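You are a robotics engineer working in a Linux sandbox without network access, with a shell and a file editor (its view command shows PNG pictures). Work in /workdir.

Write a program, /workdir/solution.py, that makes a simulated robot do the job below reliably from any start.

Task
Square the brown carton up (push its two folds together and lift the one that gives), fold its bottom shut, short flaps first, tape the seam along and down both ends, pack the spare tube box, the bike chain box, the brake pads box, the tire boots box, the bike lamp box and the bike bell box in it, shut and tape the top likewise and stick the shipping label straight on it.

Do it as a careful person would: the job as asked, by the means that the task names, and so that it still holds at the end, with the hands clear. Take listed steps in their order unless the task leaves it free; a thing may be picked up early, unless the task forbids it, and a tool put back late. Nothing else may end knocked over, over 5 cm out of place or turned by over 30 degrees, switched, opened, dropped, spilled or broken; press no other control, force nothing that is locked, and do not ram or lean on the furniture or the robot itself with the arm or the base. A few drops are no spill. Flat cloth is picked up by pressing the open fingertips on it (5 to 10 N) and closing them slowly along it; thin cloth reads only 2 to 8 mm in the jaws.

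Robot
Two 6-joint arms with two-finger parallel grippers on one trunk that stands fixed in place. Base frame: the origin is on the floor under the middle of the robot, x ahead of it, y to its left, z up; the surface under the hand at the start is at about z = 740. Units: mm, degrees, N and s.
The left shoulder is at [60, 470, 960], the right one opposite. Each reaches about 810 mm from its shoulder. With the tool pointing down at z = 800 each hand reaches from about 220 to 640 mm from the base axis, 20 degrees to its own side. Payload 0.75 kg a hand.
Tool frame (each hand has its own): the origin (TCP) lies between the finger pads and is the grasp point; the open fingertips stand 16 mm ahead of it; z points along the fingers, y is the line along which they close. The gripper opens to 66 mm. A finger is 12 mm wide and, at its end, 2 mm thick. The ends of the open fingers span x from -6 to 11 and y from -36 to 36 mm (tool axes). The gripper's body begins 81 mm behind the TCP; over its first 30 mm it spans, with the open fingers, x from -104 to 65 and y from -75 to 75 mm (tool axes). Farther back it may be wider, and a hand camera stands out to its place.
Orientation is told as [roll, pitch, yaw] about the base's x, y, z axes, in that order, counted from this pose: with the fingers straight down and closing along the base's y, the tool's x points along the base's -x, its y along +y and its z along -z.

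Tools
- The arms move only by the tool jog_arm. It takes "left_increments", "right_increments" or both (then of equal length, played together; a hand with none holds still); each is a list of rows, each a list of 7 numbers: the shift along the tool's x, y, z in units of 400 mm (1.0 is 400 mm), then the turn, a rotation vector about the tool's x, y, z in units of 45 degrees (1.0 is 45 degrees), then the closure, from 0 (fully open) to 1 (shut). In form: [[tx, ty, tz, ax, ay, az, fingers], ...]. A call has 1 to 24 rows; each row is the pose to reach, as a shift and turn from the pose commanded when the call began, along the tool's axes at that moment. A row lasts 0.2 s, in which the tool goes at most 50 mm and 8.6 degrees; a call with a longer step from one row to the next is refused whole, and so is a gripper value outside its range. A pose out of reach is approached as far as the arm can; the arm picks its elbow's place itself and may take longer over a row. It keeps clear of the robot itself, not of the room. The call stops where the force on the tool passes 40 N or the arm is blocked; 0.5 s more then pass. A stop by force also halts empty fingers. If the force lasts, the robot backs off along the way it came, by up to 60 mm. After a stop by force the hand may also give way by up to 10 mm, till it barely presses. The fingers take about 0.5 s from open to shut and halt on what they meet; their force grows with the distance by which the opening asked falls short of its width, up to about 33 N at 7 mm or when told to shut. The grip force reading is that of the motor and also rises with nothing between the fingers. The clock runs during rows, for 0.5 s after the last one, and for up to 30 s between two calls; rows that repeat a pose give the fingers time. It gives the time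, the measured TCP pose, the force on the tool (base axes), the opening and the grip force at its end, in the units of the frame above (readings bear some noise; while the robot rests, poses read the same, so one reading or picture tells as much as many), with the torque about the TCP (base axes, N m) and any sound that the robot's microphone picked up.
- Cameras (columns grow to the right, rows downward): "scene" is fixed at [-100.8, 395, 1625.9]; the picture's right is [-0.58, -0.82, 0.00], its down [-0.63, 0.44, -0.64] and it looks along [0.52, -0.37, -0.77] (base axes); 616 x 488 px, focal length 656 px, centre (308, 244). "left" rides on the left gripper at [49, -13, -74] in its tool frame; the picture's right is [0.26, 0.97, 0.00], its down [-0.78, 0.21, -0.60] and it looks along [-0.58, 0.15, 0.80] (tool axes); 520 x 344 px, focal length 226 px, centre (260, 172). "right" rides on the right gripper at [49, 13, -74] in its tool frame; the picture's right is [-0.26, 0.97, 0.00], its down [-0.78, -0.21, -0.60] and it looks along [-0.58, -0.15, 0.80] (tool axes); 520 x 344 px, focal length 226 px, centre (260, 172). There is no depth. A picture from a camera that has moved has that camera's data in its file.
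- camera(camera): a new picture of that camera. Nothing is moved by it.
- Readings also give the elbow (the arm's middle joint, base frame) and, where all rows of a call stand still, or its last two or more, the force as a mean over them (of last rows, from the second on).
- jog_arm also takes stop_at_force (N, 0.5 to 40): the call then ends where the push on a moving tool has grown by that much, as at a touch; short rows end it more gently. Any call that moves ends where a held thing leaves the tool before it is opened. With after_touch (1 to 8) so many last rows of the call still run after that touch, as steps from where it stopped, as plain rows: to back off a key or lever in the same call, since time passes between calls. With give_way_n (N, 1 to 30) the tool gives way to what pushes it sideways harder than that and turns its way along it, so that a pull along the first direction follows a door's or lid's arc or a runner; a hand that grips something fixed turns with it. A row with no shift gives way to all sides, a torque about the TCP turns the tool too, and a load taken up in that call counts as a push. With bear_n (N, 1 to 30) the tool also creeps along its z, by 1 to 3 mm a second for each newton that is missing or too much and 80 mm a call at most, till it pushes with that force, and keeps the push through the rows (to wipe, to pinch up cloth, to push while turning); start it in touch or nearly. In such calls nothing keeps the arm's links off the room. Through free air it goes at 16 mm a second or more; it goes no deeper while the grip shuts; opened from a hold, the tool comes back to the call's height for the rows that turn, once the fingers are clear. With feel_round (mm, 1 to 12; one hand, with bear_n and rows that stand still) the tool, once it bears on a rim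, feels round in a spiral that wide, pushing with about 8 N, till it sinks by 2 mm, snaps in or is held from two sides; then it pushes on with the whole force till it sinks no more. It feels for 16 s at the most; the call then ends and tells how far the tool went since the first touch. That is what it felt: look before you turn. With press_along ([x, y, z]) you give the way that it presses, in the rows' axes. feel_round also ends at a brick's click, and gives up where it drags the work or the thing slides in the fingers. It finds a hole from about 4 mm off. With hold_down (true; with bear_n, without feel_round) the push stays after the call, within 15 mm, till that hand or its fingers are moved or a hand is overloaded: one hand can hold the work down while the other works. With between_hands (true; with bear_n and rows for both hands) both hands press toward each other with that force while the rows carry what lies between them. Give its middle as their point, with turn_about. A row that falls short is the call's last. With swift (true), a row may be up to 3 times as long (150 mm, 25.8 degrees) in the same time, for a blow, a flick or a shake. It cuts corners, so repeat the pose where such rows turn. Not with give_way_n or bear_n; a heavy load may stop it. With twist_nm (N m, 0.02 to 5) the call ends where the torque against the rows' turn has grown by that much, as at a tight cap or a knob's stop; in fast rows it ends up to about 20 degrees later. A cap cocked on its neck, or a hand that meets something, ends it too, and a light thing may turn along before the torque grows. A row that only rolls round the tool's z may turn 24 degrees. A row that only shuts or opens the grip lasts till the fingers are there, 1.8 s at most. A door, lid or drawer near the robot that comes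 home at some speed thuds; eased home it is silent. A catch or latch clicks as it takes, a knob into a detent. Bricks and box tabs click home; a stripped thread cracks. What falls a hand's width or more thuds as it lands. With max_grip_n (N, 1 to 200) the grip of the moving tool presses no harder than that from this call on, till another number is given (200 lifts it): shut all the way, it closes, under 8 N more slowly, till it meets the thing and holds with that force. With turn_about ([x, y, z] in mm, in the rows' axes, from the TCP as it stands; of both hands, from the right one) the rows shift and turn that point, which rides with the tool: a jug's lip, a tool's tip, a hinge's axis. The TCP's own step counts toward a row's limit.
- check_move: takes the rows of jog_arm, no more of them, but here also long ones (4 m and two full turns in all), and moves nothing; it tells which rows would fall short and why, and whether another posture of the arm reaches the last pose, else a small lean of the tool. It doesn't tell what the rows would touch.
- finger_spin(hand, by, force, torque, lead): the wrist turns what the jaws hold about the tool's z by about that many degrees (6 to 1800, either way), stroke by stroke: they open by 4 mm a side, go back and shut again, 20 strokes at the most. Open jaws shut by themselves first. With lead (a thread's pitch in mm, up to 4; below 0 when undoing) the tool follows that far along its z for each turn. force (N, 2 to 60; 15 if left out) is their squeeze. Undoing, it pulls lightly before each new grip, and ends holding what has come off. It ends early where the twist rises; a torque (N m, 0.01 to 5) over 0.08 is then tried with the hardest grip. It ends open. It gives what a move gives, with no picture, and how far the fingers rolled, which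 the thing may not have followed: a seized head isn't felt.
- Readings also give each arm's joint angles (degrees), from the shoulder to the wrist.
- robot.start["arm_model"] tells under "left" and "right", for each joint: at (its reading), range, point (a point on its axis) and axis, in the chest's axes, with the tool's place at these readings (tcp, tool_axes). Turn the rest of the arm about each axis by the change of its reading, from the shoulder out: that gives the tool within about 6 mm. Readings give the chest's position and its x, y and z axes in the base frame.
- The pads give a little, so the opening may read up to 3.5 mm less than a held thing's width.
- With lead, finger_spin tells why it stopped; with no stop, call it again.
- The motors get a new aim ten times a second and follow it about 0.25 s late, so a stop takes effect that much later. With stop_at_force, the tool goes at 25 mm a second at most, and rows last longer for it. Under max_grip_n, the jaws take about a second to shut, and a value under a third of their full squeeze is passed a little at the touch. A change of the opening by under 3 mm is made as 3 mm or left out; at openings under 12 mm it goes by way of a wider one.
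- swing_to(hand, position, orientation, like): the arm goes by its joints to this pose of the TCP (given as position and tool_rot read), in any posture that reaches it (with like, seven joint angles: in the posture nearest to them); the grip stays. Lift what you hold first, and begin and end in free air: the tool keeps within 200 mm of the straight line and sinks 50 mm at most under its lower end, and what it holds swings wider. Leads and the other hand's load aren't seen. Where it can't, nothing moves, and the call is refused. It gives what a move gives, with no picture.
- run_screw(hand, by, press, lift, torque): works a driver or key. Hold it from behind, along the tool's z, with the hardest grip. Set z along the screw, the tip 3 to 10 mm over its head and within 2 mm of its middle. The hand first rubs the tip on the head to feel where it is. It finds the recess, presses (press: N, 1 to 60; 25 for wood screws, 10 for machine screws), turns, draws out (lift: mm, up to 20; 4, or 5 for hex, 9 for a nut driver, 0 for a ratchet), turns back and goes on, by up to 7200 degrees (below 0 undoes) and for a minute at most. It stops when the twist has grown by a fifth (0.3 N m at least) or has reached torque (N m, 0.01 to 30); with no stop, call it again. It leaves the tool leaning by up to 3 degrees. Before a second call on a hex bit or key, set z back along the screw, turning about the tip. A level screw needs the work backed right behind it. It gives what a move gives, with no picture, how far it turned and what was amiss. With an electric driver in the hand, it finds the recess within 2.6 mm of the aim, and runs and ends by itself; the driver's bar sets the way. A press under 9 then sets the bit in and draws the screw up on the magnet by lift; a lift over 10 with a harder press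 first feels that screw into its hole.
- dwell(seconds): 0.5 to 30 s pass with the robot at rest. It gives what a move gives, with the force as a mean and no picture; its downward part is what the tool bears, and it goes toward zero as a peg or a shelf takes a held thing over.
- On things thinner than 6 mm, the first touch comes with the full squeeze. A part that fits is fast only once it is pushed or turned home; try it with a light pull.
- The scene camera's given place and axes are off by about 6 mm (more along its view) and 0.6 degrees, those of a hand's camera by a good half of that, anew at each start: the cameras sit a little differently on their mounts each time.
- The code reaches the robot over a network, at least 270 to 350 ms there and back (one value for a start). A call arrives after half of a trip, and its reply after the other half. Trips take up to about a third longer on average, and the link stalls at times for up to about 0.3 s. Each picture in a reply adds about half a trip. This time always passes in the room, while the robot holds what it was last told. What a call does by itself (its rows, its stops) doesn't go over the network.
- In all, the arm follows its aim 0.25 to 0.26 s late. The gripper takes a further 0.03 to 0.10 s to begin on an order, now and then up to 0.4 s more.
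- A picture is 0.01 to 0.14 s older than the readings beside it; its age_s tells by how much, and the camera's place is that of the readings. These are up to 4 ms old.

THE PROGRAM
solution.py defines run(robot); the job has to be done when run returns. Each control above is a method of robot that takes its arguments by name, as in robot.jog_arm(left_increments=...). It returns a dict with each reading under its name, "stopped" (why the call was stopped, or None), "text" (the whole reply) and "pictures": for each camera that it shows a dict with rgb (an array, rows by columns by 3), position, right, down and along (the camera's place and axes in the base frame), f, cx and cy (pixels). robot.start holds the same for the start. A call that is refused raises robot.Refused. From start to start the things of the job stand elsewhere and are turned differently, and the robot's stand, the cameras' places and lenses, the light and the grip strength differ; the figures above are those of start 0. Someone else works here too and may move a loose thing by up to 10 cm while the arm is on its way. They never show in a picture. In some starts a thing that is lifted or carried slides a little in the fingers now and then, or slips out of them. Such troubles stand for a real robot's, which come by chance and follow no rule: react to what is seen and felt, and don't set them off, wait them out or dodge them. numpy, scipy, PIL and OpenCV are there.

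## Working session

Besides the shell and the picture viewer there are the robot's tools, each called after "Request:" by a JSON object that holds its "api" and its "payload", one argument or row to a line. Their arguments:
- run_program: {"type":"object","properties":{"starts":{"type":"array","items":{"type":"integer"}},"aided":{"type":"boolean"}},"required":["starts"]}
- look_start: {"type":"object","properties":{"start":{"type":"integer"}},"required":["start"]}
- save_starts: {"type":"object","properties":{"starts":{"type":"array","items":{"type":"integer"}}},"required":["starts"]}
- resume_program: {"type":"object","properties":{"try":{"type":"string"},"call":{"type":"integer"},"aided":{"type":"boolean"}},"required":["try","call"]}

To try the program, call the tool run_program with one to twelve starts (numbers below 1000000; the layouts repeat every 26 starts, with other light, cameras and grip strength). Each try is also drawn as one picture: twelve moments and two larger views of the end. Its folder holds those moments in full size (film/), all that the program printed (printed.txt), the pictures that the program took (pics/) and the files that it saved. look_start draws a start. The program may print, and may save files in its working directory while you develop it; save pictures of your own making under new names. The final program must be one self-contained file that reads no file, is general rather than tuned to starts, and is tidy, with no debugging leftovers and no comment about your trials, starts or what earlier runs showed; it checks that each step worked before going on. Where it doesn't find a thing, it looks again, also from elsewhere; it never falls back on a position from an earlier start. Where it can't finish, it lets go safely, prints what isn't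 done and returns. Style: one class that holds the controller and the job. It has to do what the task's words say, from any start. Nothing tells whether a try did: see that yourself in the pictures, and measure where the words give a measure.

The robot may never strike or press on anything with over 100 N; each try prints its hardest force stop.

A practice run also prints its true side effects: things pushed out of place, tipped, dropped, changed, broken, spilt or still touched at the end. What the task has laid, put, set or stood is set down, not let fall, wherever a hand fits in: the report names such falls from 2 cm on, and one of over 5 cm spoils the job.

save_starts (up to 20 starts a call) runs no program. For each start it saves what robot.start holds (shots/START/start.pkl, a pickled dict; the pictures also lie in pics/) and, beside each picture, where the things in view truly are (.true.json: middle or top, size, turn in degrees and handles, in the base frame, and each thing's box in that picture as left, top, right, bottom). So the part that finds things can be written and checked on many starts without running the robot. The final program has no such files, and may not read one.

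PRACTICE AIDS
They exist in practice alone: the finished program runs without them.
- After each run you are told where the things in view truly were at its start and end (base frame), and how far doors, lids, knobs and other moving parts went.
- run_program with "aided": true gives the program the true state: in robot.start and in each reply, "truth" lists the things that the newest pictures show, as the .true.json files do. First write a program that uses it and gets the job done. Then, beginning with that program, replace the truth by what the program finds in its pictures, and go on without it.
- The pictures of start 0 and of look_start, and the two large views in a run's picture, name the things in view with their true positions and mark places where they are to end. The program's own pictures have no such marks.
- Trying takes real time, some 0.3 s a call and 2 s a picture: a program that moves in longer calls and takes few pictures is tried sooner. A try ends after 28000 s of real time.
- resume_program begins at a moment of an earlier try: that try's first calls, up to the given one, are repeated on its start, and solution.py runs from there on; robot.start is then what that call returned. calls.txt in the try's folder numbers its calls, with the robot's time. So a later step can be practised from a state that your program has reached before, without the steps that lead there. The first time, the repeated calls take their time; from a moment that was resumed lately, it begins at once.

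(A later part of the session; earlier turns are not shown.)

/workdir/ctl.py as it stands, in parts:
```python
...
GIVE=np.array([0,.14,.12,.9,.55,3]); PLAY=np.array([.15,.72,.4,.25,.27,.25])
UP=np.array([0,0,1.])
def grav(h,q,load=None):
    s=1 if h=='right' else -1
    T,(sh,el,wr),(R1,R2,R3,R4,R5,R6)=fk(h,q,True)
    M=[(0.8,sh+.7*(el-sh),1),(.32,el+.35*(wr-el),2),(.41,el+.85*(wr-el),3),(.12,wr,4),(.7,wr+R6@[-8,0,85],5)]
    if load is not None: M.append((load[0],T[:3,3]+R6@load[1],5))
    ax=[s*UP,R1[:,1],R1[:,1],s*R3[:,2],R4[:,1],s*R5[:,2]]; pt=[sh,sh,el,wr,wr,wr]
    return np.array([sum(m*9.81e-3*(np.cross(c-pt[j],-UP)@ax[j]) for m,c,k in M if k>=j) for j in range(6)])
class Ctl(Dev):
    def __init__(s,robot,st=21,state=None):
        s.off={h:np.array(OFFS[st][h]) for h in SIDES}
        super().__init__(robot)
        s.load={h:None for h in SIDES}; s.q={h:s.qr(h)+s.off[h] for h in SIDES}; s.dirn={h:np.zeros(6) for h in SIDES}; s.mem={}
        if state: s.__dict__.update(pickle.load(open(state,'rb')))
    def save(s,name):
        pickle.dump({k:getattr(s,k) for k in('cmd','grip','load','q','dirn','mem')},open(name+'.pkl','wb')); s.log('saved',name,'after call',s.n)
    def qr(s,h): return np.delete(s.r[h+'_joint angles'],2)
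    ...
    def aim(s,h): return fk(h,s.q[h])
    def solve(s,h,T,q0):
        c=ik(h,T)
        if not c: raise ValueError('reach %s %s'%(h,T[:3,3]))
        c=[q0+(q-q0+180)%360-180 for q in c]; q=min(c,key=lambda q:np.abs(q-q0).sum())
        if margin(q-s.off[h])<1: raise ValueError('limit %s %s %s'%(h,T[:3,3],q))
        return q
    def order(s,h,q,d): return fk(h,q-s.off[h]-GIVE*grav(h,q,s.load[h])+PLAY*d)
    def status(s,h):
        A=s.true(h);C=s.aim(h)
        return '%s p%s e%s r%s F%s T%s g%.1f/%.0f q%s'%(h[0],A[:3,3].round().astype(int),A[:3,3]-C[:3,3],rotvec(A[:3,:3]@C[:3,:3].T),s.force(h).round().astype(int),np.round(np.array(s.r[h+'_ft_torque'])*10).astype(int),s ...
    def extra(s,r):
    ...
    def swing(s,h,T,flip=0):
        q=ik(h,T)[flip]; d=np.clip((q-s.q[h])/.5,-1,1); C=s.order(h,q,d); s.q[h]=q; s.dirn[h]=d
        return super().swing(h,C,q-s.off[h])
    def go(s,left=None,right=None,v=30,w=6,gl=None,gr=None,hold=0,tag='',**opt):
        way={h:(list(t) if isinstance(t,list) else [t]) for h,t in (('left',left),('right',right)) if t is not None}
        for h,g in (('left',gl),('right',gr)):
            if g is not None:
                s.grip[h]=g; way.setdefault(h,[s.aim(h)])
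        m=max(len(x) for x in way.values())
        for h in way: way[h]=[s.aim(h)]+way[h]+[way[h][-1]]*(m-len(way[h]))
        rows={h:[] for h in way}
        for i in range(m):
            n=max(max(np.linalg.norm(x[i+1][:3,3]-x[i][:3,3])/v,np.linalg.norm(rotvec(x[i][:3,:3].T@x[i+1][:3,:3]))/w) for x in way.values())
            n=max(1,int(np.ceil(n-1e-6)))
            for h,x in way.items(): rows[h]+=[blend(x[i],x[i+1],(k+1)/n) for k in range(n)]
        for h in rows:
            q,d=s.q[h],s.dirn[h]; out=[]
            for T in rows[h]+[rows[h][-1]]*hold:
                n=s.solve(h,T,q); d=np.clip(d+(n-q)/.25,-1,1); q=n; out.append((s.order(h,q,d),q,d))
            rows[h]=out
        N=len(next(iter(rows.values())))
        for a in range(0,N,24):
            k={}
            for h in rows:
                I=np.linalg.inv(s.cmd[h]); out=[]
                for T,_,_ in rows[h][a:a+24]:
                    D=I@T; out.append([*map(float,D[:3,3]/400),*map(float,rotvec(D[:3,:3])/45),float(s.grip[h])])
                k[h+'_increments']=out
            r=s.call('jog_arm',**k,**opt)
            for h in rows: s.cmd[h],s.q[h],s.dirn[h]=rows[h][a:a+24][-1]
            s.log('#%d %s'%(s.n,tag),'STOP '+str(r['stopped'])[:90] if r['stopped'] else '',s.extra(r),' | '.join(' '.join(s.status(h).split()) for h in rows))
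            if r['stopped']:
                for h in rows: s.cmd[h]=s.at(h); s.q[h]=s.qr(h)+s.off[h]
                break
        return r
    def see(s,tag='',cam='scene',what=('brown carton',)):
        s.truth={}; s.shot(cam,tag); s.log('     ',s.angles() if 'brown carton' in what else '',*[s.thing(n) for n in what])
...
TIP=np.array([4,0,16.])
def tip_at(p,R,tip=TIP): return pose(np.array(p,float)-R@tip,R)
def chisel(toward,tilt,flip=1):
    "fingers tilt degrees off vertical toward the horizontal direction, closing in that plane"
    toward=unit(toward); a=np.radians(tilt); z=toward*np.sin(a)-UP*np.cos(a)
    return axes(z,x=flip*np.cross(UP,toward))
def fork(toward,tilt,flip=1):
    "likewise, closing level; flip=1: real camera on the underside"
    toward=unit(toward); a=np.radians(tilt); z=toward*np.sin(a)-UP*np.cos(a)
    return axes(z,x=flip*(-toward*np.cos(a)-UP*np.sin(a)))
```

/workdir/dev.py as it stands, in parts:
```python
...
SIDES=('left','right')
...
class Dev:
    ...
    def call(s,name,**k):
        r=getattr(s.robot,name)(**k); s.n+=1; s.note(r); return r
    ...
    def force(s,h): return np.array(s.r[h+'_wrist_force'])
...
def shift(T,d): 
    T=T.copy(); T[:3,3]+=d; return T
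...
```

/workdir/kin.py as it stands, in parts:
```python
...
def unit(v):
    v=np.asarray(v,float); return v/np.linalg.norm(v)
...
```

View /workdir/v/a.png

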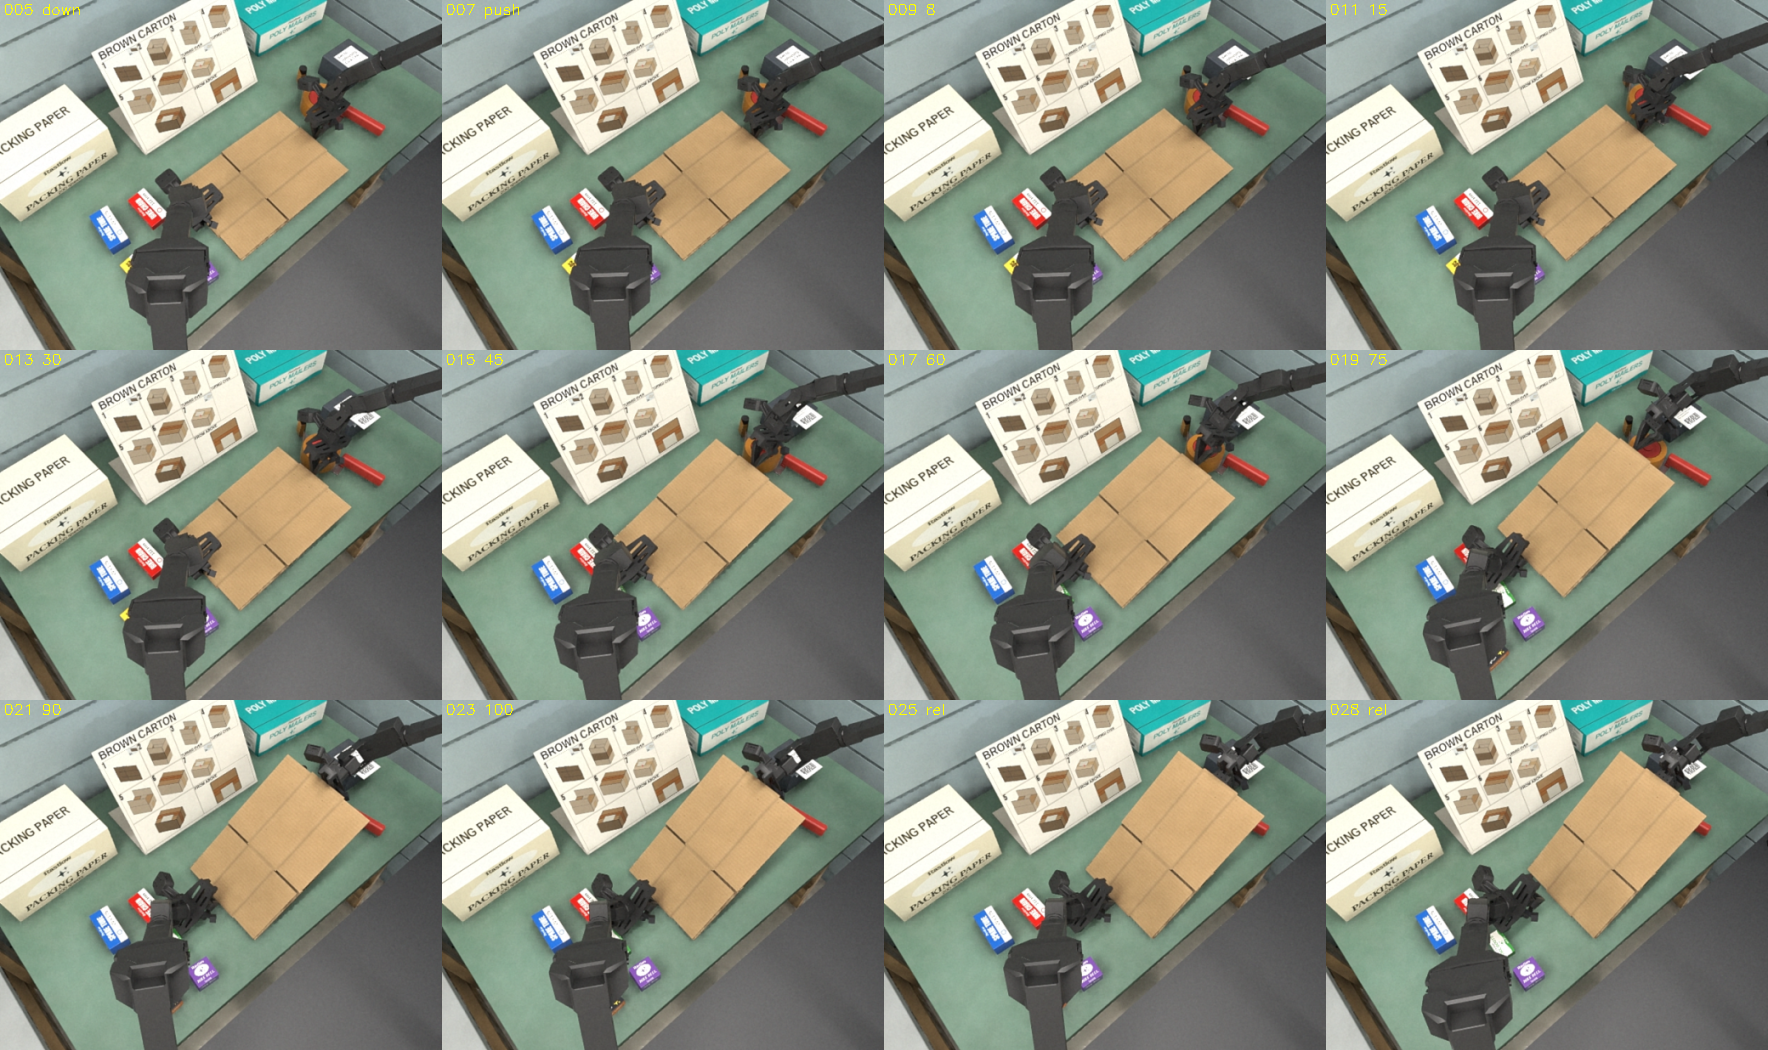

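View /workdir/start0/pics/000_scene.png

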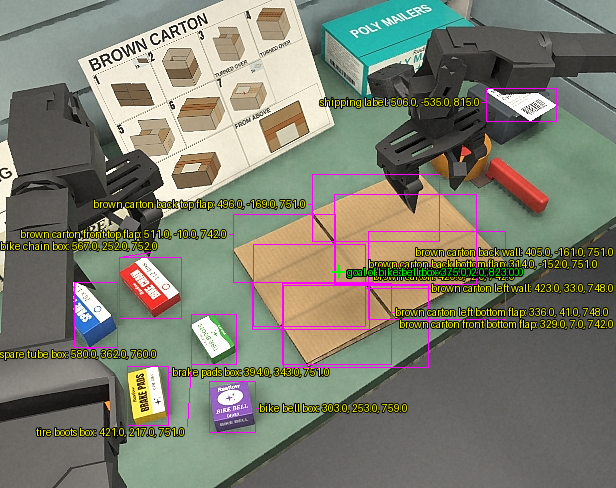

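```bash
cd /workdir && cat > e_sq.py <<'E'
from ctl import *
def run(robot):
    d=Ctl(robot); u=np.array([0,1,0.]); c=np.array([405,35,740.])
    def L(off,dz=0,tilt=29):
        return tip_at(c+u*(117+off)+UP*dz,chisel(-u,tilt,-1))
    def R(th,press,dz=0,tilt=15):
        a=np.radians(th); r=np.interp(th,[2,52],[157,140]); k=np.interp(th,[2,52],[8,2])
        p=c+u*(-115+press)+UP*(2+dz)+r*(-u*np.cos(a)+UP*np.sin(a))+k*(-u*np.sin(a)-UP*np.cos(a))
        return tip_at(p,chisel(u,np.interp(th,[2,30,90],[tilt,max(20,tilt),60]),1))
    d.swing('left',L(10,120)); d.swing('right',R(2,-12,120))
    d.go(left=L(12,20),right=R(2,-12,20),gl=1,gr=1); d.go(left=L(12,-1),right=R(2,-12,-1),v=6); d.see('down')
    d.go(left=L(-4,-1),right=R(2,4,-1),v=4); d.see('push')
    d.go(left=L(-4,-1),right=R(6,4),v=4); d.see('lift')
    for p in (10,16,22,28):
        d.go(left=L(-p*.7,-1),right=R(6,p),v=4,w=3); d.see(str(p))
    for th in (10,15,25):
        d.go(left=L(-12,-1),right=R(th,16),v=4,w=3); d.see(str(th))
E
cat solution.py
```

```text
import sys; sys.path.insert(0,'/workdir')
import warnings; warnings.simplefilter("ignore")
from e_sq import run
```

Request:
{"api": "run_program", "payload": {
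  "starts": [21],
  "aided": true
}}

```text
start 21: the program ran to its end; ended at 26 s after 23 calls; force stops 0; side effects: bs carton is still touched; bs carton right is still touched; bs carton left is still touched; picture: runs/013_start21/film.png
truly, at the start (base frame, mm): brown carton middle [405.0, 35.0, 742.0], turned -90.0 degrees; spare tube box middle [535.0, 345.0, 760.0], turned -4.0 degrees; brown carton inside top [360.0, 35.0, 823.0], turned -90.0 degrees; bike chain box middle [525.0, 240.0, 752.0], turned 3.0 degrees; brake pads box middle [410.0, 350.0, 751.0], turned 5.0 degrees; tire boots box middle [405.0, 245.0, 751.0], turned -6.0 degrees; bike lamp box middle [305.0, 345.0, 757.0], turned -86.0 degrees; bike bell box middle [305.0, 240.0, 759.0], turned -95.0 degrees; shipping label middle [490.0, -500.0, 815.0], turned -90.0 degrees; brown carton back bottom flap middle [314.0, -125.0, 751.0], turned to 0.0 degrees (shut 90.0, open 0.0); brown carton back wall middle [405.0, -125.0, 751.0], turned to 178.0 degrees (shut 90.0, open 0.0); brown carton front bottom flap middle [314.0, 35.0, 742.0], turned to 0.0 degrees (shut 90.0, open 0.0); brown carton left bottom flap middle [318.0, 70.0, 748.0], turned to 0.0 degrees (shut 90.0, open 0.0); brown carton back top flap middle [496.0, -125.0, 751.0], turned to 0.0 degrees (shut 90.0, open 0.0); brown carton left wall middle [405.0, 70.0, 748.0], turned to 2.0 degrees (shut 90.0, open 0.0); brown carton front top flap middle [496.0, 35.0, 742.0], turned to 0.0 degrees (shut 90.0, open 0.0)
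truly, at the end (base frame, mm): brown carton middle [415.0, 44.0, 758.0], turned -91.0 degrees; spare tube box middle [535.0, 345.0, 760.0], turned -4.0 degrees; brown carton inside top [371.0, 56.0, 839.0], turned -91.0 degrees; bike chain box middle [525.0, 240.0, 752.0], turned 3.0 degrees; brake pads box middle [410.0, 350.0, 751.0], turned 5.0 degrees; tire boots box middle [405.0, 245.0, 751.0], turned -6.0 degrees; bike lamp box middle [305.0, 345.0, 757.0], turned -86.0 degrees; bike bell box middle [305.0, 240.0, 759.0], turned -95.0 degrees; shipping label middle [490.0, -500.0, 815.0], turned -90.0 degrees; brown carton left wall middle [416.0, 79.0, 760.0], turned to 2.0 degrees (shut 90.0, open 0.0); brown carton right wall middle [412.0, -149.0, 788.0], turned to 2.0 degrees (shut 90.0, open 0.0); brown carton left top flap middle [503.0, 78.0, 760.0], turned to 0.0 degrees (shut 90.0, open 0.0); brown carton back wall middle [413.0, -113.0, 790.0], turned to 178.0 degrees (shut 90.0, open 0.0); red tape gun middle [439.0, -351.0, 769.0], turned 10.0 degrees; brown carton left bottom flap middle [329.0, 81.0, 760.0], turned to 0.0 degrees (shut 90.0, open 0.0); brown carton front top flap middle [507.0, 42.0, 758.0], turned to 0.0 degrees (shut 90.0, open 0.0)
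truly, parts that move: brown carton back bottom flap turns from 90 (shut) to 0 (open) degrees: 0 at the start, 0 to 0 on the way, 0 at the end; brown carton back wall turns from 90 (shut) to 0 (open) degrees: 178 at the start, 178 to 178 on the way, 178 at the end; brown carton front bottom flap turns from 90 (shut) to 0 (open) degrees: 0 at the start, 0 to 0 on the way, 0 at the end; brown carton left bottom flap turns from 90 (shut) to 0 (open) degrees: 0 at the start, 0 to 0 on the way, 0 at the end; brown carton back top flap turns from 90 (shut) to 0 (open) degrees: 0 at the start, 0 to 0 on the way, 0 at the end; brown carton left wall turns from 90 (shut) to 0 (open) degrees: 2 at the start, 2 to 2 on the way, 2 at the end; brown carton front top flap turns from 90 (shut) to 0 (open) degrees: 0 at the start, 0 to 0 on the way, 0 at the end; brown carton left top flap turns from 90 (shut) to 0 (open) degrees: 0 at the start, 0 to 0 on the way, 0 at the end
```

```bash
cd /workdir && ./last.sh 4 0.85
```

```text
runs/013_start21
#1 t1.9 swing  
     l p[409 170 874] e[ 0.4 -0.3  0.5] r[ 0.1  0.2 -0.1] F[ 2 -1  4] T[ 1  2 -1] g66.1/0 q[ 31  20 105  33  44   4]
#2 t3.8 swing  
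     r p[ 410 -253  875] e[1.  0.3 0.1] r[ 0.  -0.1  0.1] F[ 9  4 -3] T[-2  1  1] g66.1/0 q[ 27  16 108  14  52  19]
#3    l p[406 172 773] e[-2.8 0.6 -0.6] r[0.3 0. 0.1] F[1 0 4] T[ 0 1 -2] g0.0/24 q[ 31 33 108 46 32 -13] | r p[ 411 -254 774] e[ 1.7 -0.3 -0.6] r[-0.1 -0.2 -0.4] F[2 0 3] T[-1 2 1] g0.0/26 q[ 27 28 111 19 36 11]
#4    l p[405 172 755] e[-3.5 0.5 1.6] r[ 0.2 0.3 -0.3] F[-10 8 13] T[ 0 0 -1] g0.0/25 q[ 31 36 108 49 31 -17] | r p[ 410 -254 755] e[ 0.7 -0.7 1.1] r[-0.1 -0.2 0.1] F[ 1 -1 8] T[-1 2 2] g0.0/25 q[ 27 31 112 21 34 8]
      kbf=0 ktf=0 kw=178 lbf=0 ltf=0 lw=2 ([405.0, 35.0, 742.0], -90.0, 0, [740.0, 743.0], None)
#6    l p[414 163 755] e[5. 7. 1.7] r[ 0.1 -0.1 0.6] F[-9 11 11] T[ 0 2 -1] g0.0/24 q[ 32 37 106 48 31 -14] | r p[ 413 -249 755] e[ 4.1 -11.8 1.1] r[-0.3 0.2 -1.3] F[-10 -11 12] T[ 0 -1 -1] g0.0/26 q[ 27 32 110 20 34 11]
      ktf=0 kw=178 ftf=0 lbf=0 ltf=0 lw=2 ([405.0, 35.0, 742.0], -90.0, 0, [740.0, 743.0], None)
#8    l p[415 162 755] e[5.7 5.9 1.7] r[ 0. -0.3 0.6] F[-6 9 10] T[ 0 3 -1] g0.0/25 q[ 32 37 106 48 31 -14] | r p[ 412 -243 764] e[ 3.4 -6.7 -2.5] r[-0.4 0.1 -0.4] F[ 4 -2 -8] T[ 0 -3 0] g0.0/26 q[ 28 31 110 20 35 11]
      ktf=0 kw=178 ftf=0 lbf=0 ltf=0 lw=2 ([405.0, 38.0, 744.0], -90.0, 1, [740.0, 748.0], None)
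#10    l p[416 161 755] e[7.1 8.6 1.7] r[ 0.1 -0.3 0.8] F[-9 11 11] T[0 2 0] g0.0/25 q[ 32 37 105 48 31 -14] | r p[ 414 -243 764] e[ 4.9 -13.1 -1.7] r[-0.7 0.1 -1. ] F[ -6 -10 0] T[ 1 -1 0] g0.0/26 q[ 28 31 110 20 35 12]
      ktf=0 kw=178 ftf=0 lbf=0 ltf=0 lw=2 ([407.0, 37.0, 744.0], -90.0, 1, [740.0, 749.0], None)
#12    l p[418 161 755] e[ 9.4 12.3 1.7] r[ 0.3 -0.3 1. ] F[-10 14 14] T[1 1 0] g0.0/24 q[ 32 37 105 47 31 -13] | r p[ 414 -243 762] e[ 5. -19.5 -4.4] r[-1. 0.4 -1.1] F[ -7 -14 2] T[0 0 0] g0.0/26 q[ 28 31 109 20 36 12]
      ktf=0 kw=178 ftf=0 lbf=0 ltf=0 lw=2 ([409.0, 37.0, 744.0], -91.0, 1, [740.0, 747.0], None)
#14    l p[421 161 755] e[12.2 16.5 1.7] r[ 0.4 -0.4 1.4] F[-11 18 16] T[ 1 0 -1] g0.0/24 q[ 32 37 104 46 31 -12] | r p[ 416 -244 761] e[ 7.3 -25.7 -5.1] r[-1.3 0.3 -1.4] F[ -9 -18 3] T[ 1 -3 0] g0.0/25 q[ 28 32 109 19 36 13]
      ktf=0 kw=178 ftf=0 lbf=0 ltf=0 lw=2 ([411.0, 37.0, 743.0], -91.0, 1, [740.0, 747.0], None)
#16    l p[425 161 755] e[16.4 20.9 1.6] r[ 0.5 -0.2 2.4] F[-10 19 15] T[1 1 1] g0.0/25 q[ 32 38 104 46 31 -11] | r p[ 419 -243 761] e[ 9.7 -31.1 -5.3] r[-1.4 0.3 -1.8] F[ -9 -20 3] T[ 1 -3 0] g0.0/25 q[ 28 32 108 18 36 14]
      ktf=0 kw=178 ftf=0 lbf=0 ltf=0 lw=2 ([415.0, 37.0, 743.0], -91.0, 1, [740.0, 747.0], None)
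#18    l p[424 162 754] e[15.3 14.7 1.5] r[ 0.1 -0.4 2.4] F[ 7 4 -2] T[0 0 2] g0.0/25 q[ 32 37 104 47 30 -12] | r p[ 416 -241 772] e[ 6.8 -19.5 -5.5] r[-1. 0.3 -1.1] F[ 8 -4 -6] T[ 0 -3 1] g0.0/26 q[ 28 30 109 20 37 12]
      ktf=0 kw=178 ftf=0 lbf=0 ltf=0 lw=2 ([413.0, 39.0, 747.0], -91.0, 2, [740.0, 753.0], None)
#20    l p[425 163 755] e[16.1 15.3 2.2] r[ 0.1 -0.5 2.5] F[ 6 4 -1] T[ 0 -2 1] g0.0/25 q[ 32 37 104 47 30 -12] | r p[ 415 -239 785] e[ 5.6 -21.2 -5. ] r[-1.2 0.6 -1.3] F[ 2 -10 -7] T[ 0 -2 1] g0.0/26 q[ 28 28 109 20 39 13]
      ktf=0 kw=178 ftf=0 lbf=0 ltf=0 lw=2 ([413.0, 40.0, 751.0], -91.0, 4, [740.0, 761.0], None)
#22    l p[426 166 755] e[17.3 18.3 1.7] r[ 0.2 -0.5 2.6] F[5 8 0] T[-1 -1 1] g0.0/25 q[ 31 37 104 47 31 -12] | r p[ 419 -233 810] e[ 10.1 -26.5 -5.9] r[-1.4 0.3 -1.5] F[ -2 -14 -5] T[-1 -2 1] g0.0/26 q[ 28 26 108 20 42 14]
      ktf=0 kw=178 ftf=0 lbf=0 ltf=0 lw=2 ([415.0, 44.0, 758.0], -91.0, 8, [740.0, 776.0], None)
```

```bash
cd /workdir && python3 - <<'E'
s=open('ctl.py').read()
s=s.replace("""        return '%s p%s e%s r%s F%s""","""        if getattr(s,'brief',0): return '%s p%s e%s F%s'%(h[0],(A@np.r_[TIP,1])[:3].round().astype(int),(A[:3,3]-C[:3,3]).round().astype(int),s.force(h).round().astype(int))
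        return '%s p%s e%s r%s F%s""")
open('ctl.py','w').write(s)
E
cat > e_sq.py <<'E'
from ctl import *
def run(robot):
    d=Ctl(robot); u=np.array([0,1,0.]); c=np.array([405,35,740.]); d.brief=1
    def L(off,dz=0,tilt=29,dx=0):
        return tip_at(c+u*(117+off)+UP*dz+[dx,0,0],chisel(-u,tilt,-1))
    def R(off,dz=0,tilt=26,dx=0):
        return tip_at(c+u*(-277-off)+UP*dz+[dx,0,0],chisel(u,tilt,1))
    d.swing('left',L(10,120)); d.swing('right',R(10,120))
    d.go(left=L(8,20),right=R(8,25),gl=1,gr=1); d.go(left=L(8,0),right=R(8,9.5),v=6)
    for p in (4,12,24,36,48):
        d.go(left=L(-p,0,dx=-p*.5),right=R(-p,9.5+p*.2,dx=-p*.3),v=4,w=3); d.see(str(p))
    p=48
    for z in (10,20,30):
        d.go(left=L(-p,0,dx=-p*.5),right=R(-p,9.5+p*.2+z,dx=-p*.3),v=4,w=3); d.see(str(z))
E
```

```text
(no output)
```

Request:
{"api": "run_program", "payload": {
  "starts": [21],
  "aided": true
}}

```text
start 21: the program ran to its end; ended at 23 s after 20 calls; force stops 0; side effects: bs carton is still touched; bs carton back is still touched; bs carton left is still touched; picture: runs/014_start21/film.png
truly, at the start (base frame, mm): brown carton middle [405.0, 35.0, 742.0], turned -90.0 degrees; spare tube box middle [535.0, 345.0, 760.0], turned -4.0 degrees; brown carton inside top [360.0, 35.0, 823.0], turned -90.0 degrees; bike chain box middle [525.0, 240.0, 752.0], turned 3.0 degrees; brake pads box middle [410.0, 350.0, 751.0], turned 5.0 degrees; tire boots box middle [405.0, 245.0, 751.0], turned -6.0 degrees; bike lamp box middle [305.0, 345.0, 757.0], turned -86.0 degrees; bike bell box middle [305.0, 240.0, 759.0], turned -95.0 degrees; shipping label middle [490.0, -500.0, 815.0], turned -90.0 degrees; brown carton back bottom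 flap middle [314.0, -125.0, 751.0], turned to 0.0 degrees (shut 90.0, open 0.0); brown carton back wall middle [405.0, -125.0, 751.0], turned to 178.0 degrees (shut 90.0, open 0.0); brown carton front bottom flap middle [314.0, 35.0, 742.0], turned to 0.0 degrees (shut 90.0, open 0.0); brown carton left bottom flap middle [318.0, 70.0, 748.0], turned to 0.0 degrees (shut 90.0, open 0.0); brown carton back top flap middle [496.0, -125.0, 751.0], turned to 0.0 degrees (shut 90.0, open 0.0); brown carton left wall middle [405.0, 70.0, 748.0], turned to 2.0 degrees (shut 90.0, open 0.0); brown carton front top flap middle [496.0, 35.0, 742.0], turned to 0.0 degrees (shut 90.0, open 0.0)
truly, at the end (base frame, mm): brown carton middle [416.0, 32.0, 742.0], turned -90.0 degrees; spare tube box middle [535.0, 345.0, 760.0], turned -4.0 degrees; brown carton inside top [371.0, 32.0, 823.0], turned -90.0 degrees; bike chain box middle [525.0, 240.0, 752.0], turned 3.0 degrees; brake pads box middle [410.0, 350.0, 751.0], turned 5.0 degrees; tire boots box middle [405.0, 245.0, 751.0], turned -6.0 degrees; bike lamp box middle [305.0, 345.0, 757.0], turned -86.0 degrees; bike bell box middle [305.0, 240.0, 759.0], turned -95.0 degrees; shipping label middle [490.0, -500.0, 815.0], turned -90.0 degrees; brown carton left wall middle [416.0, 70.0, 766.0], turned to 15.1 degrees (shut 90.0, open 0.0); brown carton right wall middle [416.0, -161.0, 763.0], turned to 15.1 degrees (shut 90.0, open 0.0); red tape gun middle [439.0, -351.0, 769.0], turned 10.0 degrees; brown carton left top flap middle [503.0, 70.0, 766.0], turned to 0.0 degrees (shut 90.0, open 0.0); brown carton back wall middle [416.0, -123.0, 787.0], turned to 164.9 degrees (shut 90.0, open 0.0); brown carton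 left bottom flap middle [328.0, 70.0, 766.0], turned to 0.0 degrees (shut 90.0, open 0.0); brown carton right bottom flap middle [328.0, -161.0, 763.0], turned to -0.0 degrees (shut 90.0, open 0.0)
truly, parts that move: brown carton back bottom flap turns from 90 (shut) to 0 (open) degrees: 0 at the start, 0 to 0 on the way, 0 at the end; brown carton back wall turns from 90 (shut) to 0 (open) degrees: 178 at the start, 164.9 to 178 on the way, 164.9 at the end; brown carton front bottom flap turns from 90 (shut) to 0 (open) degrees: 0 at the start, 0 to 0 on the way, 0 at the end; brown carton left bottom flap turns from 90 (shut) to 0 (open) degrees: 0 at the start, 0 to 0 on the way, 0 at the end; brown carton back top flap turns from 90 (shut) to 0 (open) degrees: 0 at the start, 0 to 0 on the way, 0 at the end; brown carton left wall turns from 90 (shut) to 0 (open) degrees: 2 at the start, 2 to 15.1 on the way, 15.1 at the end; brown carton front top flap turns from 90 (shut) to 0 (open) degrees: 0 at the start, 0 to 0 on the way, 0 at the end; brown carton left top flap turns from 90 (shut) to 0 (open) degrees: 0 at the start, 0 to 0 on the way, 0 at the end
```

```bash
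cd /workdir && ./last.sh 4 0.85
```

```text
runs/014_start21
#1 t1.9 swing  
     l p[406 162 860] e[1 0 0] F[ 2 -1  4]
#2 t3.9 swing  
     r p[ 406 -252  860] e[1 0 0] F[10  5 -2]
#3    l p[403 161 760] e[-2 1 0] F[2 0 3] | r p[ 405 -250 764] e[ 0 0 -1] F[1 0 3]
#4    l p[403 161 741] e[-2 1 1] F[-8 7 10] | r p[ 404 -250 749] e[-1 0 -1] F[-1 0 4]
#5    l p[407 154 740] e[4 6 0] F[-6 7 8] | r p[ 403 -239 749] e[-1 -1 -1] F[-6 -3 4]
      ktf=0 kw=178 ftf=0 lbf=0 ltf=0 lw=2 ([405.0, 36.0, 742.0], -90.0, 0, [740.0, 743.0], None)
#7    l p[409 152 741] e[10 12 1] F[-7 12 10] | r p[ 405 -239 750] e[ 4 -9 -2] F[-6 -8 2]
      ktf=0 kw=178 ftf=0 lbf=0 ltf=0 lw=2 ([407.0, 36.0, 742.0], -90.0, 0, [740.0, 744.0], None)
#9    l p[412 150 741] e[19 22 1] F[-2 15 14] | r p[ 409 -241 750] e[ 11 -23 -5] F[ 1 -12 -3]
      ktf=0 kw=178 ftf=0 lbf=0 ltf=0 lw=2 ([410.0, 34.0, 742.0], -90.0, 0, [740.0, 743.0], None)
#11    l p[415 150 741] e[27 34 1] F[-8 24 17] | r p[ 410 -242 750] e[ 16 -35 -7] F[ -1 -18 -6]
      ktf=0 kw=178 ftf=0 lbf=0 ltf=0 lw=2 ([412.0, 34.0, 742.0], -90.0, 0, [740.0, 743.0], None)
#13    l p[417 148 740] e[35 44 0] F[-10 31 22] | r p[ 414 -242 751] e[ 23 -48 -8] F[ 0 -23 -7]
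      ktf=0 kw=177 ftf=0 lbf=0 ltf=0 lw=2 ([415.0, 32.0, 742.0], -90.0, 0, [740.0, 743.0], None)
#15    l p[418 148 741] e[36 44 1] F[-9 30 20] | r p[ 417 -241 762] e[ 26 -47 -7] F[ 3 -23 -7]
      ktf=0 kw=173 ftf=0 lbf=0 ltf=0 lw=6 ([416.0, 32.0, 742.0], -90.0, 0, [740.0, 743.0], None)
#17    l p[418 148 741] e[36 44 1] F[-8 29 21] | r p[ 417 -240 774] e[ 26 -46 -5] F[ 1 -22 -5]
      kw=169 ftf=0 lbf=0 ltf=0 lw=10 rbf=0 ([416.0, 32.0, 742.0], -90.0, 0, [740.0, 743.0], None)
#19    l p[419 148 741] e[37 44 1] F[-8 29 20] | r p[ 416 -238 785] e[ 24 -44 -4] F[ 0 -21 -4]
      kw=164 ftf=0 lbf=0 ltf=0 lw=15 rbf=0 ([416.0, 32.0, 742.0], -90.0, 0, [740.0, 743.0], None)
```

```bash
cd /workdir
cat > stiff.py <<'E'
from ctl import *
import glob
X=[];Y=[]
for f in sorted(glob.glob('runs/01[2-4]*/shot_*.pkl')):
    S=pickle.load(open(f,'rb')); r=S['r']
    for h in SIDES:
        q=np.delete(r[h+'_joint angles'],2); c=min(ik(h,S['cmd'][h]),key=lambda c:np.abs(c-q).sum())
        s=1 if h=='right' else -1
        T,(sh,el,wr),(R1,R2,R3,R4,R5,R6)=fk(h,q,True)
        ax=[s*UP,R1[:,1],R1[:,1],s*R3[:,2],R4[:,1],s*R5[:,2]]; pt=[sh,sh,el,wr,wr,wr]
        F=np.array(r[h+'_wrist_force']);M=np.array(r[h+'_ft_torque'])
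        tau=np.array([(np.cross(T[:3,3]-pt[j],F)*1e-3+M)@ax[j] for j in range(6)])
        if np.abs(c-q).max()>.01: X.append(np.c_[tau,grav(h,q)]);Y.append(q-c)
X=np.array(X);Y=np.array(Y)
np.set_printoptions(precision=3)
for j in range(6):
    A=X[:,j]; k=np.linalg.lstsq(A,Y[:,j],rcond=None)[0]; res=Y[:,j]-A@k; ok=np.abs(res)<2*res.std(); k=np.linalg.lstsq(A[ok],Y[ok,j],rcond=None)[0]
    print(j,k,np.std((Y[:,j]-A@k)[ok]),np.std(Y[:,j]))
E
python3 stiff.py
```

```text
0 [0.82 0.  ] 0.41460184187915616 2.219387764055995
1 [0.293 0.114] 0.49466414954021554 0.8755676019369186
2 [0.248 0.035] 0.2137802358765181 0.5958525243247276
3 [0.724 1.299] 0.32710367828414966 0.6388492121112004
4 [ 0.18  -0.504] 0.27818791265891696 0.4765219691539219
5 [ 1.081 -8.26 ] 0.4447235325754264 0.4840500774780618
```

```bash
cd /workdir && cat >> stiff.py <<'E'
np.set_printoptions(precision=2)
for x,y in list(zip(X,Y))[-34:]: print(x[:,0],(y-GIVE*x[:,1]))
E
python3 stiff.py | tail -34
```

```text
[-0.87 -2.09  3.19 -0.61  1.88  0.02] [-1.22 -1.04  0.56 -0.13  0.47 -0.28]
[-1.68 -2.17  3.37 -0.65  2.1   0.07] [-1.79 -1.12  0.85 -0.17  0.16 -0.2 ]
[-1.06 -2.12  2.13 -0.45  1.43  0.02] [-1.12 -0.94  0.36 -0.13  0.37 -0.28]
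[-1.71  2.6   0.24 -0.68 -1.   -0.11] [-0.99  1.08  0.02 -0.53 -0.25 -0.42]
[-0.89 -2.19  3.06 -0.55  1.78  0.05] [-1.48 -1.02  0.47 -0.31  0.4  -0.28]
[-2.18  1.65  3.99 -0.93  1.42  0.  ] [-1.84 -0.22  0.68 -0.7  -0.16 -0.17]
[-2.17 -2.96  3.41 -0.78  1.71  0.06] [-1.97 -1.08  0.55 -0.59  0.42 -0.31]
[-3.43  1.51  4.82 -1.33  1.9  -0.02] [-2.6  -0.54  1.1  -0.71 -0.19 -0.91]
[-3.05 -3.59  3.85 -1.07  1.86 -0.03] [-2.55 -1.15  0.65 -0.75  0.45 -0.35]
[-4.46  1.65  5.98 -1.72  2.2  -0.04] [-3.35 -0.59  1.34 -1.13 -0.24 -1.06]
[-3.57 -3.08  4.21 -1.09  1.78  0.1 ] [-3.23 -1.12  0.55 -1.01  0.46  0.2 ]
[-5.16  2.06  6.58 -1.95  2.33 -0.04] [-4.09 -0.66  1.49 -1.24 -0.19 -1.3 ]
[-3.7   0.22 -1.08 -0.24 -1.6   0.12] [-2.26  0.57 -0.64 -0.73  0.09  0.63]
[-3.28  1.52 -0.95 -1.09 -1.58 -0.19] [-2.38  1.18 -0.   -1.26 -0.23 -0.47]
[-3.43 -0.34 -1.21 -0.24 -1.52  0.05] [-2.36  0.47 -0.64 -0.83  0.09  0.63]
[-3.79  3.13  2.49 -1.53 -0.12 -0.15] [-2.56  0.96  0.59 -1.45  0.13 -0.43]
[-4.59 -0.08 -0.17 -0.55 -1.37  0.07] [-2.76  0.47 -0.54 -0.93  0.19  0.43]
[-4.49  3.06  4.14 -2.1   0.8  -0.17] [-3.54  1.04  0.94 -1.77  0.11 -1.05]
[-0.71 -1.5   1.96 -0.34  1.21  0.04] [-1.17 -0.79  0.4  -0.1   0.61 -0.13]
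[ 0.37  0.06  2.31 -0.42  1.33 -0.07] [-0.24 -0.66  0.59 -0.18  0.19 -0.07]
[-1.77 -1.69  3.16 -0.7   1.57  0.03] [-2.11 -0.81  0.25 -0.57  0.72 -0.04]
[-1.25  1.09  3.36 -0.79  1.07  0.05] [-1.52 -0.03  0.47 -0.52  0.39 -0.42]
[-4.27 -3.86  1.31 -1.01  0.59 -0.19] [-3.67 -0.91  0.41 -0.88  0.55 -0.41]
[-4.33  2.22  2.36 -1.4  -0.59 -0.  ] [-3.41  0.76  0.62 -0.7   0.11 -1.02]
[-5.83 -3.65  4.19 -1.35  1.4   0.05] [-5.3  -1.16  0.88 -0.87  0.43 -0.42]
[-6.12  4.29  5.01 -2.15 -0.34  0.04] [-5.19  1.2   0.88 -1.47  0.19 -0.73]
[-7.79 -4.38  5.71 -1.96  1.79 -0.09] [-6.81 -1.27  1.07 -1.62  0.57 -0.46]
[-8.13  4.78  5.65 -2.58 -0.62  0.1 ] [-6.95  1.3   0.94 -2.23  0.24 -0.53]
[-7.77 -4.23  5.3  -1.92  1.54 -0.11] [-6.81 -1.27  0.97 -1.62  0.46 -0.46]
[-8.88  3.6   3.69 -2.63 -1.67 -0.04] [-6.95  1.11  0.91 -1.81 -0.77 -0.96]
[-7.54 -4.62  4.81 -1.79  1.5  -0.1 ] [-6.81 -1.27  0.97 -1.62  0.46 -0.46]
[-8.32  3.12  4.14 -2.52 -1.06  0.04] [-6.85  0.89  0.98 -1.47 -0.68 -1.13]
[-7.34 -4.25  4.85 -1.79  1.48 -0.11] [-6.81 -1.27  0.97 -1.62  0.36 -0.46]
[-7.7   2.9   4.31 -2.47 -0.67  0.06] [-6.55  0.64  1.09 -1.3  -0.65 -1.02]
```

```bash
cd /workdir && python3 - <<'E'
s=open('ctl.py').read()
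s=s.replace("class Ctl(Dev):","""SOFT=np.array([.87,.25,.2,.8,.3,3])
def torques(h,q,F,at):
    s=1 if h=='right' else -1
    T,(sh,el,wr),(R1,R2,R3,R4,R5,R6)=fk(h,q,True); c=T[:3,3]+R6@at
    ax=[s*UP,R1[:,1],R1[:,1],s*R3[:,2],R4[:,1],s*R5[:,2]]; pt=[sh,sh,el,wr,wr,wr]
    return np.array([np.cross(c-pt[j],F)@ax[j]*1e-3 for j in range(6)])
class Ctl(Dev):""")
s=s.replace("s.mem={}\n","s.mem={}; s.push={h:np.zeros(3) for h in SIDES}; s.pt={h:TIP for h in SIDES}; s.brief=1\n")
s=s.replace("'dirn','mem')","'dirn','mem','push','pt')")
s=s.replace("def order(s,h,q,d): return fk(h,q-s.off[h]-GIVE*grav(h,q,s.load[h])+PLAY*d)",
"""def order(s,h,q,d,F=None):
        t=torques(h,q,s.push[h] if F is None else F,s.pt[h])
        if s.load[h]: t=t+torques(h,q,UP*9.81*s.load[h][0],s.load[h][1])
        return fk(h,q-s.off[h]-GIVE*grav(h,q)+PLAY*d+SOFT*t)""")
s=s.replace("hold=0,tag='',**opt):","hold=0,tag='',pl=None,pr=None,n0=1,**opt):")
s=s.replace("""        m=max(len(x) for x in way.values())""","""        old=dict(s.push)
        for h,g in (('left',pl),('right',pr)):
            if g is not None:
                s.push[h]=np.array(g,float)*np.ones(3); way.setdefault(h,[s.aim(h)])
        m=max(len(x) for x in way.values())""")
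s=s.replace("n=max(1,int(np.ceil(n-1e-6)))","n=max(n0,int(np.ceil(n-1e-6)))")
s=s.replace("""            for T in rows[h]+[rows[h][-1]]*hold:
                n=s.solve(h,T,q); d=np.clip(d+(n-q)/.25,-1,1); q=n; out.append((s.order(h,q,d),q,d))""",
"""            for i,T in enumerate(rows[h]+[rows[h][-1]]*hold):
                n=s.solve(h,T,q); d=np.clip(d+(n-q)/.25,-1,1); q=n; out.append((s.order(h,q,d,old[h]+(s.push[h]-old[h])*min(1,(i+1)/len(rows[h]))),q,d))""")
s=s.replace("s.q[h]=s.qr(h)+s.off[h]\n                break","s.q[h]=s.qr(h)+s.off[h]; s.push[h]=np.zeros(3)\n                break")
open('ctl.py','w').write(s)
E
cat > e_sq.py <<'E'
from ctl import *
def run(robot):
    d=Ctl(robot); u=np.array([0,1,0.]); c=np.array([405,35,740.])
    def L(off,dz=0,tilt=29):
        return tip_at(c+u*(117+off)+UP*dz,chisel(-u,tilt,-1))
    def C(th):
        a=np.radians(th); return c+u*(-115-160*np.cos(a))+UP*(3.4+160*np.sin(a))
    def R(th,off=0,dz=0,tilt=26):
        return tip_at(C(th)-u*(2+off)+UP*(dz+.5),chisel(u,tilt,1))
    def dirn(th): return unit(c+u*115+UP*3-C(th))
    d.swing('left',L(10,120)); d.swing('right',R(2,10,120))
    d.go(left=L(8,20),right=R(2,8,15),gl=1,gr=1); d.go(left=L(8,0),right=R(2,8),v=6)
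    d.go(left=L(0),right=R(2),v=3)
    for F in (8,12,15,18,21,24,27):
        d.go(right=R(2),pl=-F*u,pr=F*u,n0=3); d.go(right=R(5),n0=3); d.see('F%d'%F)
        if d.truth['brown carton left wall']['now']>3: break
    d.go(right=[R(t) for t in (8,11,14)],v=4)
    for th,F in ((25,8),(45,6)):
        d.go(right=R(th),pl=-F*dirn(th)*[1,1,0],pr=F*dirn(th),v=8); d.see(str(th))
    d.save('half')
    d.go(right=R(45,15,0),pl=0,pr=0,v=8); d.see('rel'); d.call('dwell',seconds=3); d.see('rel')
E
```

```text
(no output)
```

Request:
{"api": "run_program", "payload": {
  "starts": [21],
  "aided": true
}}

```text
start 21: the program ran to its end; ended at 29 s after 20 calls; force stops 0; side effects: bs carton right is still touched; bs carton back is still touched; bs carton left is still touched; picture: runs/015_start21/film.png
truly, at the start (base frame, mm): brown carton middle [405.0, 35.0, 742.0], turned -90.0 degrees; spare tube box middle [535.0, 345.0, 760.0], turned -4.0 degrees; brown carton inside top [360.0, 35.0, 823.0], turned -90.0 degrees; bike chain box middle [525.0, 240.0, 752.0], turned 3.0 degrees; brake pads box middle [410.0, 350.0, 751.0], turned 5.0 degrees; tire boots box middle [405.0, 245.0, 751.0], turned -6.0 degrees; bike lamp box middle [305.0, 345.0, 757.0], turned -86.0 degrees; bike bell box middle [305.0, 240.0, 759.0], turned -95.0 degrees; shipping label middle [490.0, -500.0, 815.0], turned -90.0 degrees; brown carton back bottom flap middle [314.0, -125.0, 751.0], turned to 0.0 degrees (shut 90.0, open 0.0); brown carton back wall middle [405.0, -125.0, 751.0], turned to 178.0 degrees (shut 90.0, open 0.0); brown carton front bottom flap middle [314.0, 35.0, 742.0], turned to 0.0 degrees (shut 90.0, open 0.0); brown carton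 left bottom flap middle [318.0, 70.0, 748.0], turned to 0.0 degrees (shut 90.0, open 0.0); brown carton back top flap middle [496.0, -125.0, 751.0], turned to 0.0 degrees (shut 90.0, open 0.0); brown carton left wall middle [405.0, 70.0, 748.0], turned to 2.0 degrees (shut 90.0, open 0.0); brown carton front top flap middle [496.0, 35.0, 742.0], turned to 0.0 degrees (shut 90.0, open 0.0)
truly, at the end (base frame, mm): brown carton middle [406.0, 34.0, 753.0], turned -90.0 degrees; spare tube box middle [535.0, 345.0, 760.0], turned -4.0 degrees; brown carton inside top [362.0, 42.0, 834.0], turned -90.0 degrees; bike chain box middle [525.0, 240.0, 752.0], turned 3.0 degrees; brake pads box middle [410.0, 350.0, 751.0], turned 5.0 degrees; tire boots box middle [405.0, 245.0, 751.0], turned -6.0 degrees; bike lamp box middle [305.0, 345.0, 757.0], turned -86.0 degrees; bike bell box middle [305.0, 240.0, 759.0], turned -95.0 degrees; shipping label middle [490.0, -500.0, 815.0], turned -90.0 degrees; brown carton left wall middle [406.0, 84.0, 791.0], turned to 29.6 degrees (shut 90.0, open 0.0); brown carton right wall middle [406.0, -147.0, 811.0], turned to 29.6 degrees (shut 90.0, open 0.0); brown carton left top flap middle [494.0, 84.0, 791.0], turned to 0.0 degrees (shut 90.0, open 0.0); brown carton back wall middle [406.0, -97.0, 849.0], turned to 150.4 degrees (shut 90.0, open 0.0); brown carton left bottom flap middle [319.0, 84.0, 791.0], turned to 0.0 degrees (shut 90.0, open 0.0); brown carton right bottom flap middle [318.0, -147.0, 811.0], turned to -0.0 degrees (shut 90.0, open 0.0); brown carton front top flap middle [498.0, 33.0, 753.0], turned to -0.0 degrees (shut 90.0, open 0.0)
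truly, parts that move: brown carton back bottom flap turns from 90 (shut) to 0 (open) degrees: 0 at the start, 0 to 0 on the way, 0 at the end; brown carton back wall turns from 90 (shut) to 0 (open) degrees: 178 at the start, 133.7 to 178 on the way, 150.4 at the end; brown carton front bottom flap turns from 90 (shut) to 0 (open) degrees: 0 at the start, 0 to 0 on the way, 0 at the end; brown carton left bottom flap turns from 90 (shut) to 0 (open) degrees: 0 at the start, 0 to 0 on the way, 0 at the end; brown carton back top flap turns from 90 (shut) to 0 (open) degrees: 0 at the start, 0 to 0 on the way, 0 at the end; brown carton left wall turns from 90 (shut) to 0 (open) degrees: 2 at the start, 2 to 46.3 on the way, 29.6 at the end; brown carton front top flap turns from 90 (shut) to 0 (open) degrees: 0 at the start, 0 to 0 on the way, -0 at the end; brown carton left top flap turns from 90 (shut) to 0 (open) degrees: 0 at the start, 0 to 0 on the way, 0 at the end
```

```bash
cd /workdir && ./last.sh 4 0.85
```

```text
runs/015_start21
#1 t1.9 swing  
     l p[406 162 860] e[1 0 0] F[ 2 -1  4]
#2 t3.9 swing  
     r p[ 406 -252  870] e[1 0 0] F[10  5 -2]
#3    l p[402 162 759] e[-3 2 -1] F[-3 2 2] | r p[ 406 -250 763] e[ 1 0 -1] F[2 1 4]
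#4    l p[402 159 741] e[-3 -1 1] F[-8 6 9] | r p[ 406 -250 750] e[1 0 0] F[3 0 4]
#5    l p[407 155 741] e[2 3 1] F[-8 8 9] | r p[ 406 -243 749] e[ 1 -1 -1] F[-7 -3 4]
#6    r p[ 404 -239 749] e[-1 3 -1] F[ -5 -11 3] | l p[408 152 741] e[3 0 1] F[-2 12 5]
#7    r p[ 404 -240 757] e[-1 2 -1] F[ 0 -7 -7]
      ktf=0 kw=178 ftf=0 lbf=0 ltf=0 lw=2 ([405.0, 35.0, 744.0], -90.0, 1, [740.0, 748.0], None)
#9    r p[ 407 -240 750] e[2 2 1] F[ -4 -13 5] | l p[408 152 741] e[3 0 1] F[-2 14 5]
#10    r p[ 404 -239 757] e[-1 2 -1] F[ 2 -11 -8]
      ktf=0 kw=175 ftf=0 lbf=0 ltf=0 lw=4 ([405.0, 35.0, 742.0], -90.0, 0, [740.0, 744.0], None)
#12    r p[ 405 -235 784] e[0 2 1] F[ 2 -10 -6]
#13    r p[ 403 -225 812] e[-2 2 0] F[-1 -6 -6] | l p[408 151 741] e[ 3 -1 1] F[-3 11 7]
      kw=154 ftf=0 lbf=0 ltf=0 lw=25 rbf=0 ([405.0, 35.0, 742.0], -90.0, 0, [740.0, 743.0], None)
#15    r p[ 402 -192 857] e[-2 3 0] F[ 0 -4 -5] | l p[408 151 741] e[ 2 -1 1] F[-4 8 8]
      ktf=0 kw=133 ftf=0 lbf=0 ltf=0 lw=46 rbf=0 ([405.0, 34.0, 742.0], -91.0, 0, [740.0, 744.0], None)
saved half after call 16
#17    r p[ 404 -211 856] e[-1 -1 -1] F[ 8 3 -5] | l p[408 150 741] e[ 3 -2 1] F[0 1 4]
      ktf=0 kw=150 ftf=0 lbf=0 ltf=0 lw=29 rbf=0 ([406.0, 34.0, 753.0], -90.0, 6, [740.0, 766.0], None)
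      ktf=0 kw=150 ftf=0 lbf=0 ltf=0 lw=29 rbf=0 ([406.0, 34.0, 753.0], -90.0, 6, [740.0, 766.0], None)
```

```bash
cd /workdir
cat > e_sq2.py <<'E'
from ctl import *
def run(robot):
    d=Ctl(robot,state='/workdir/runs/015_start21/half.pkl'); u=np.array([0,1,0.]); c=np.array([405,34,740.])
    def C(th):
        a=np.radians(th); return c+u*(-115-160*np.cos(a))+UP*(3.4+160*np.sin(a))
    def R(th,off=0,dz=0):
        a=np.radians(th); n=-u*np.sin(a)-UP*np.cos(a)
        return tip_at(C(th)-u*(2+off)+UP*(dz+.5),chisel(u,np.interp(th,[45,90,140],[26,50,70]),1))
    def dirn(th): return unit(c+u*115+UP*3-C(th))
    def L(th): return tip_at(c+u*117+UP*np.interp(th,[45,90],[0,10]),chisel(-u,np.interp(th,[45,90],[29,40]),-1))
    d.go(right=R(60),left=L(60),pl=-2*u,pr=2*dirn(60),v=8); d.see('60')
    d.go(right=R(75),left=L(70),pl=-1*u,pr=1*dirn(75),v=8); d.see('75')
    d.go(left=shift(L(70),[0,10,30]),pl=0);d.go(left=shift(L(70),[-30,60,130]));  d.see('75 left off')
    Rl=fork([1,-.6,0],50,-1)
    d.swing('left',tip_at([230,90,850],Rl)); d.go(left=tip_at([305,50,760],Rl)); d.go(left=tip_at([305,50,744],Rl),pl=-6*UP,v=6); d.see('hold')
    d.save('held')
    for th in (90,110,130,150):
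        d.go(right=[R(t) for t in np.arange(th-15,th+1,5)],pr=0,v=10); d.see(str(th))
        d.go(right=[R(t,0) for t in np.arange(th-5,max(20,th-75),-10)],v=15); d.see('rel')
        d.go(right=[R(t,0) for t in np.arange(max(20,th-70),th,10)],v=15)
E
sed -i 's/e_sq /e_sq2 /' solution.py
```

```text
(no output)
```

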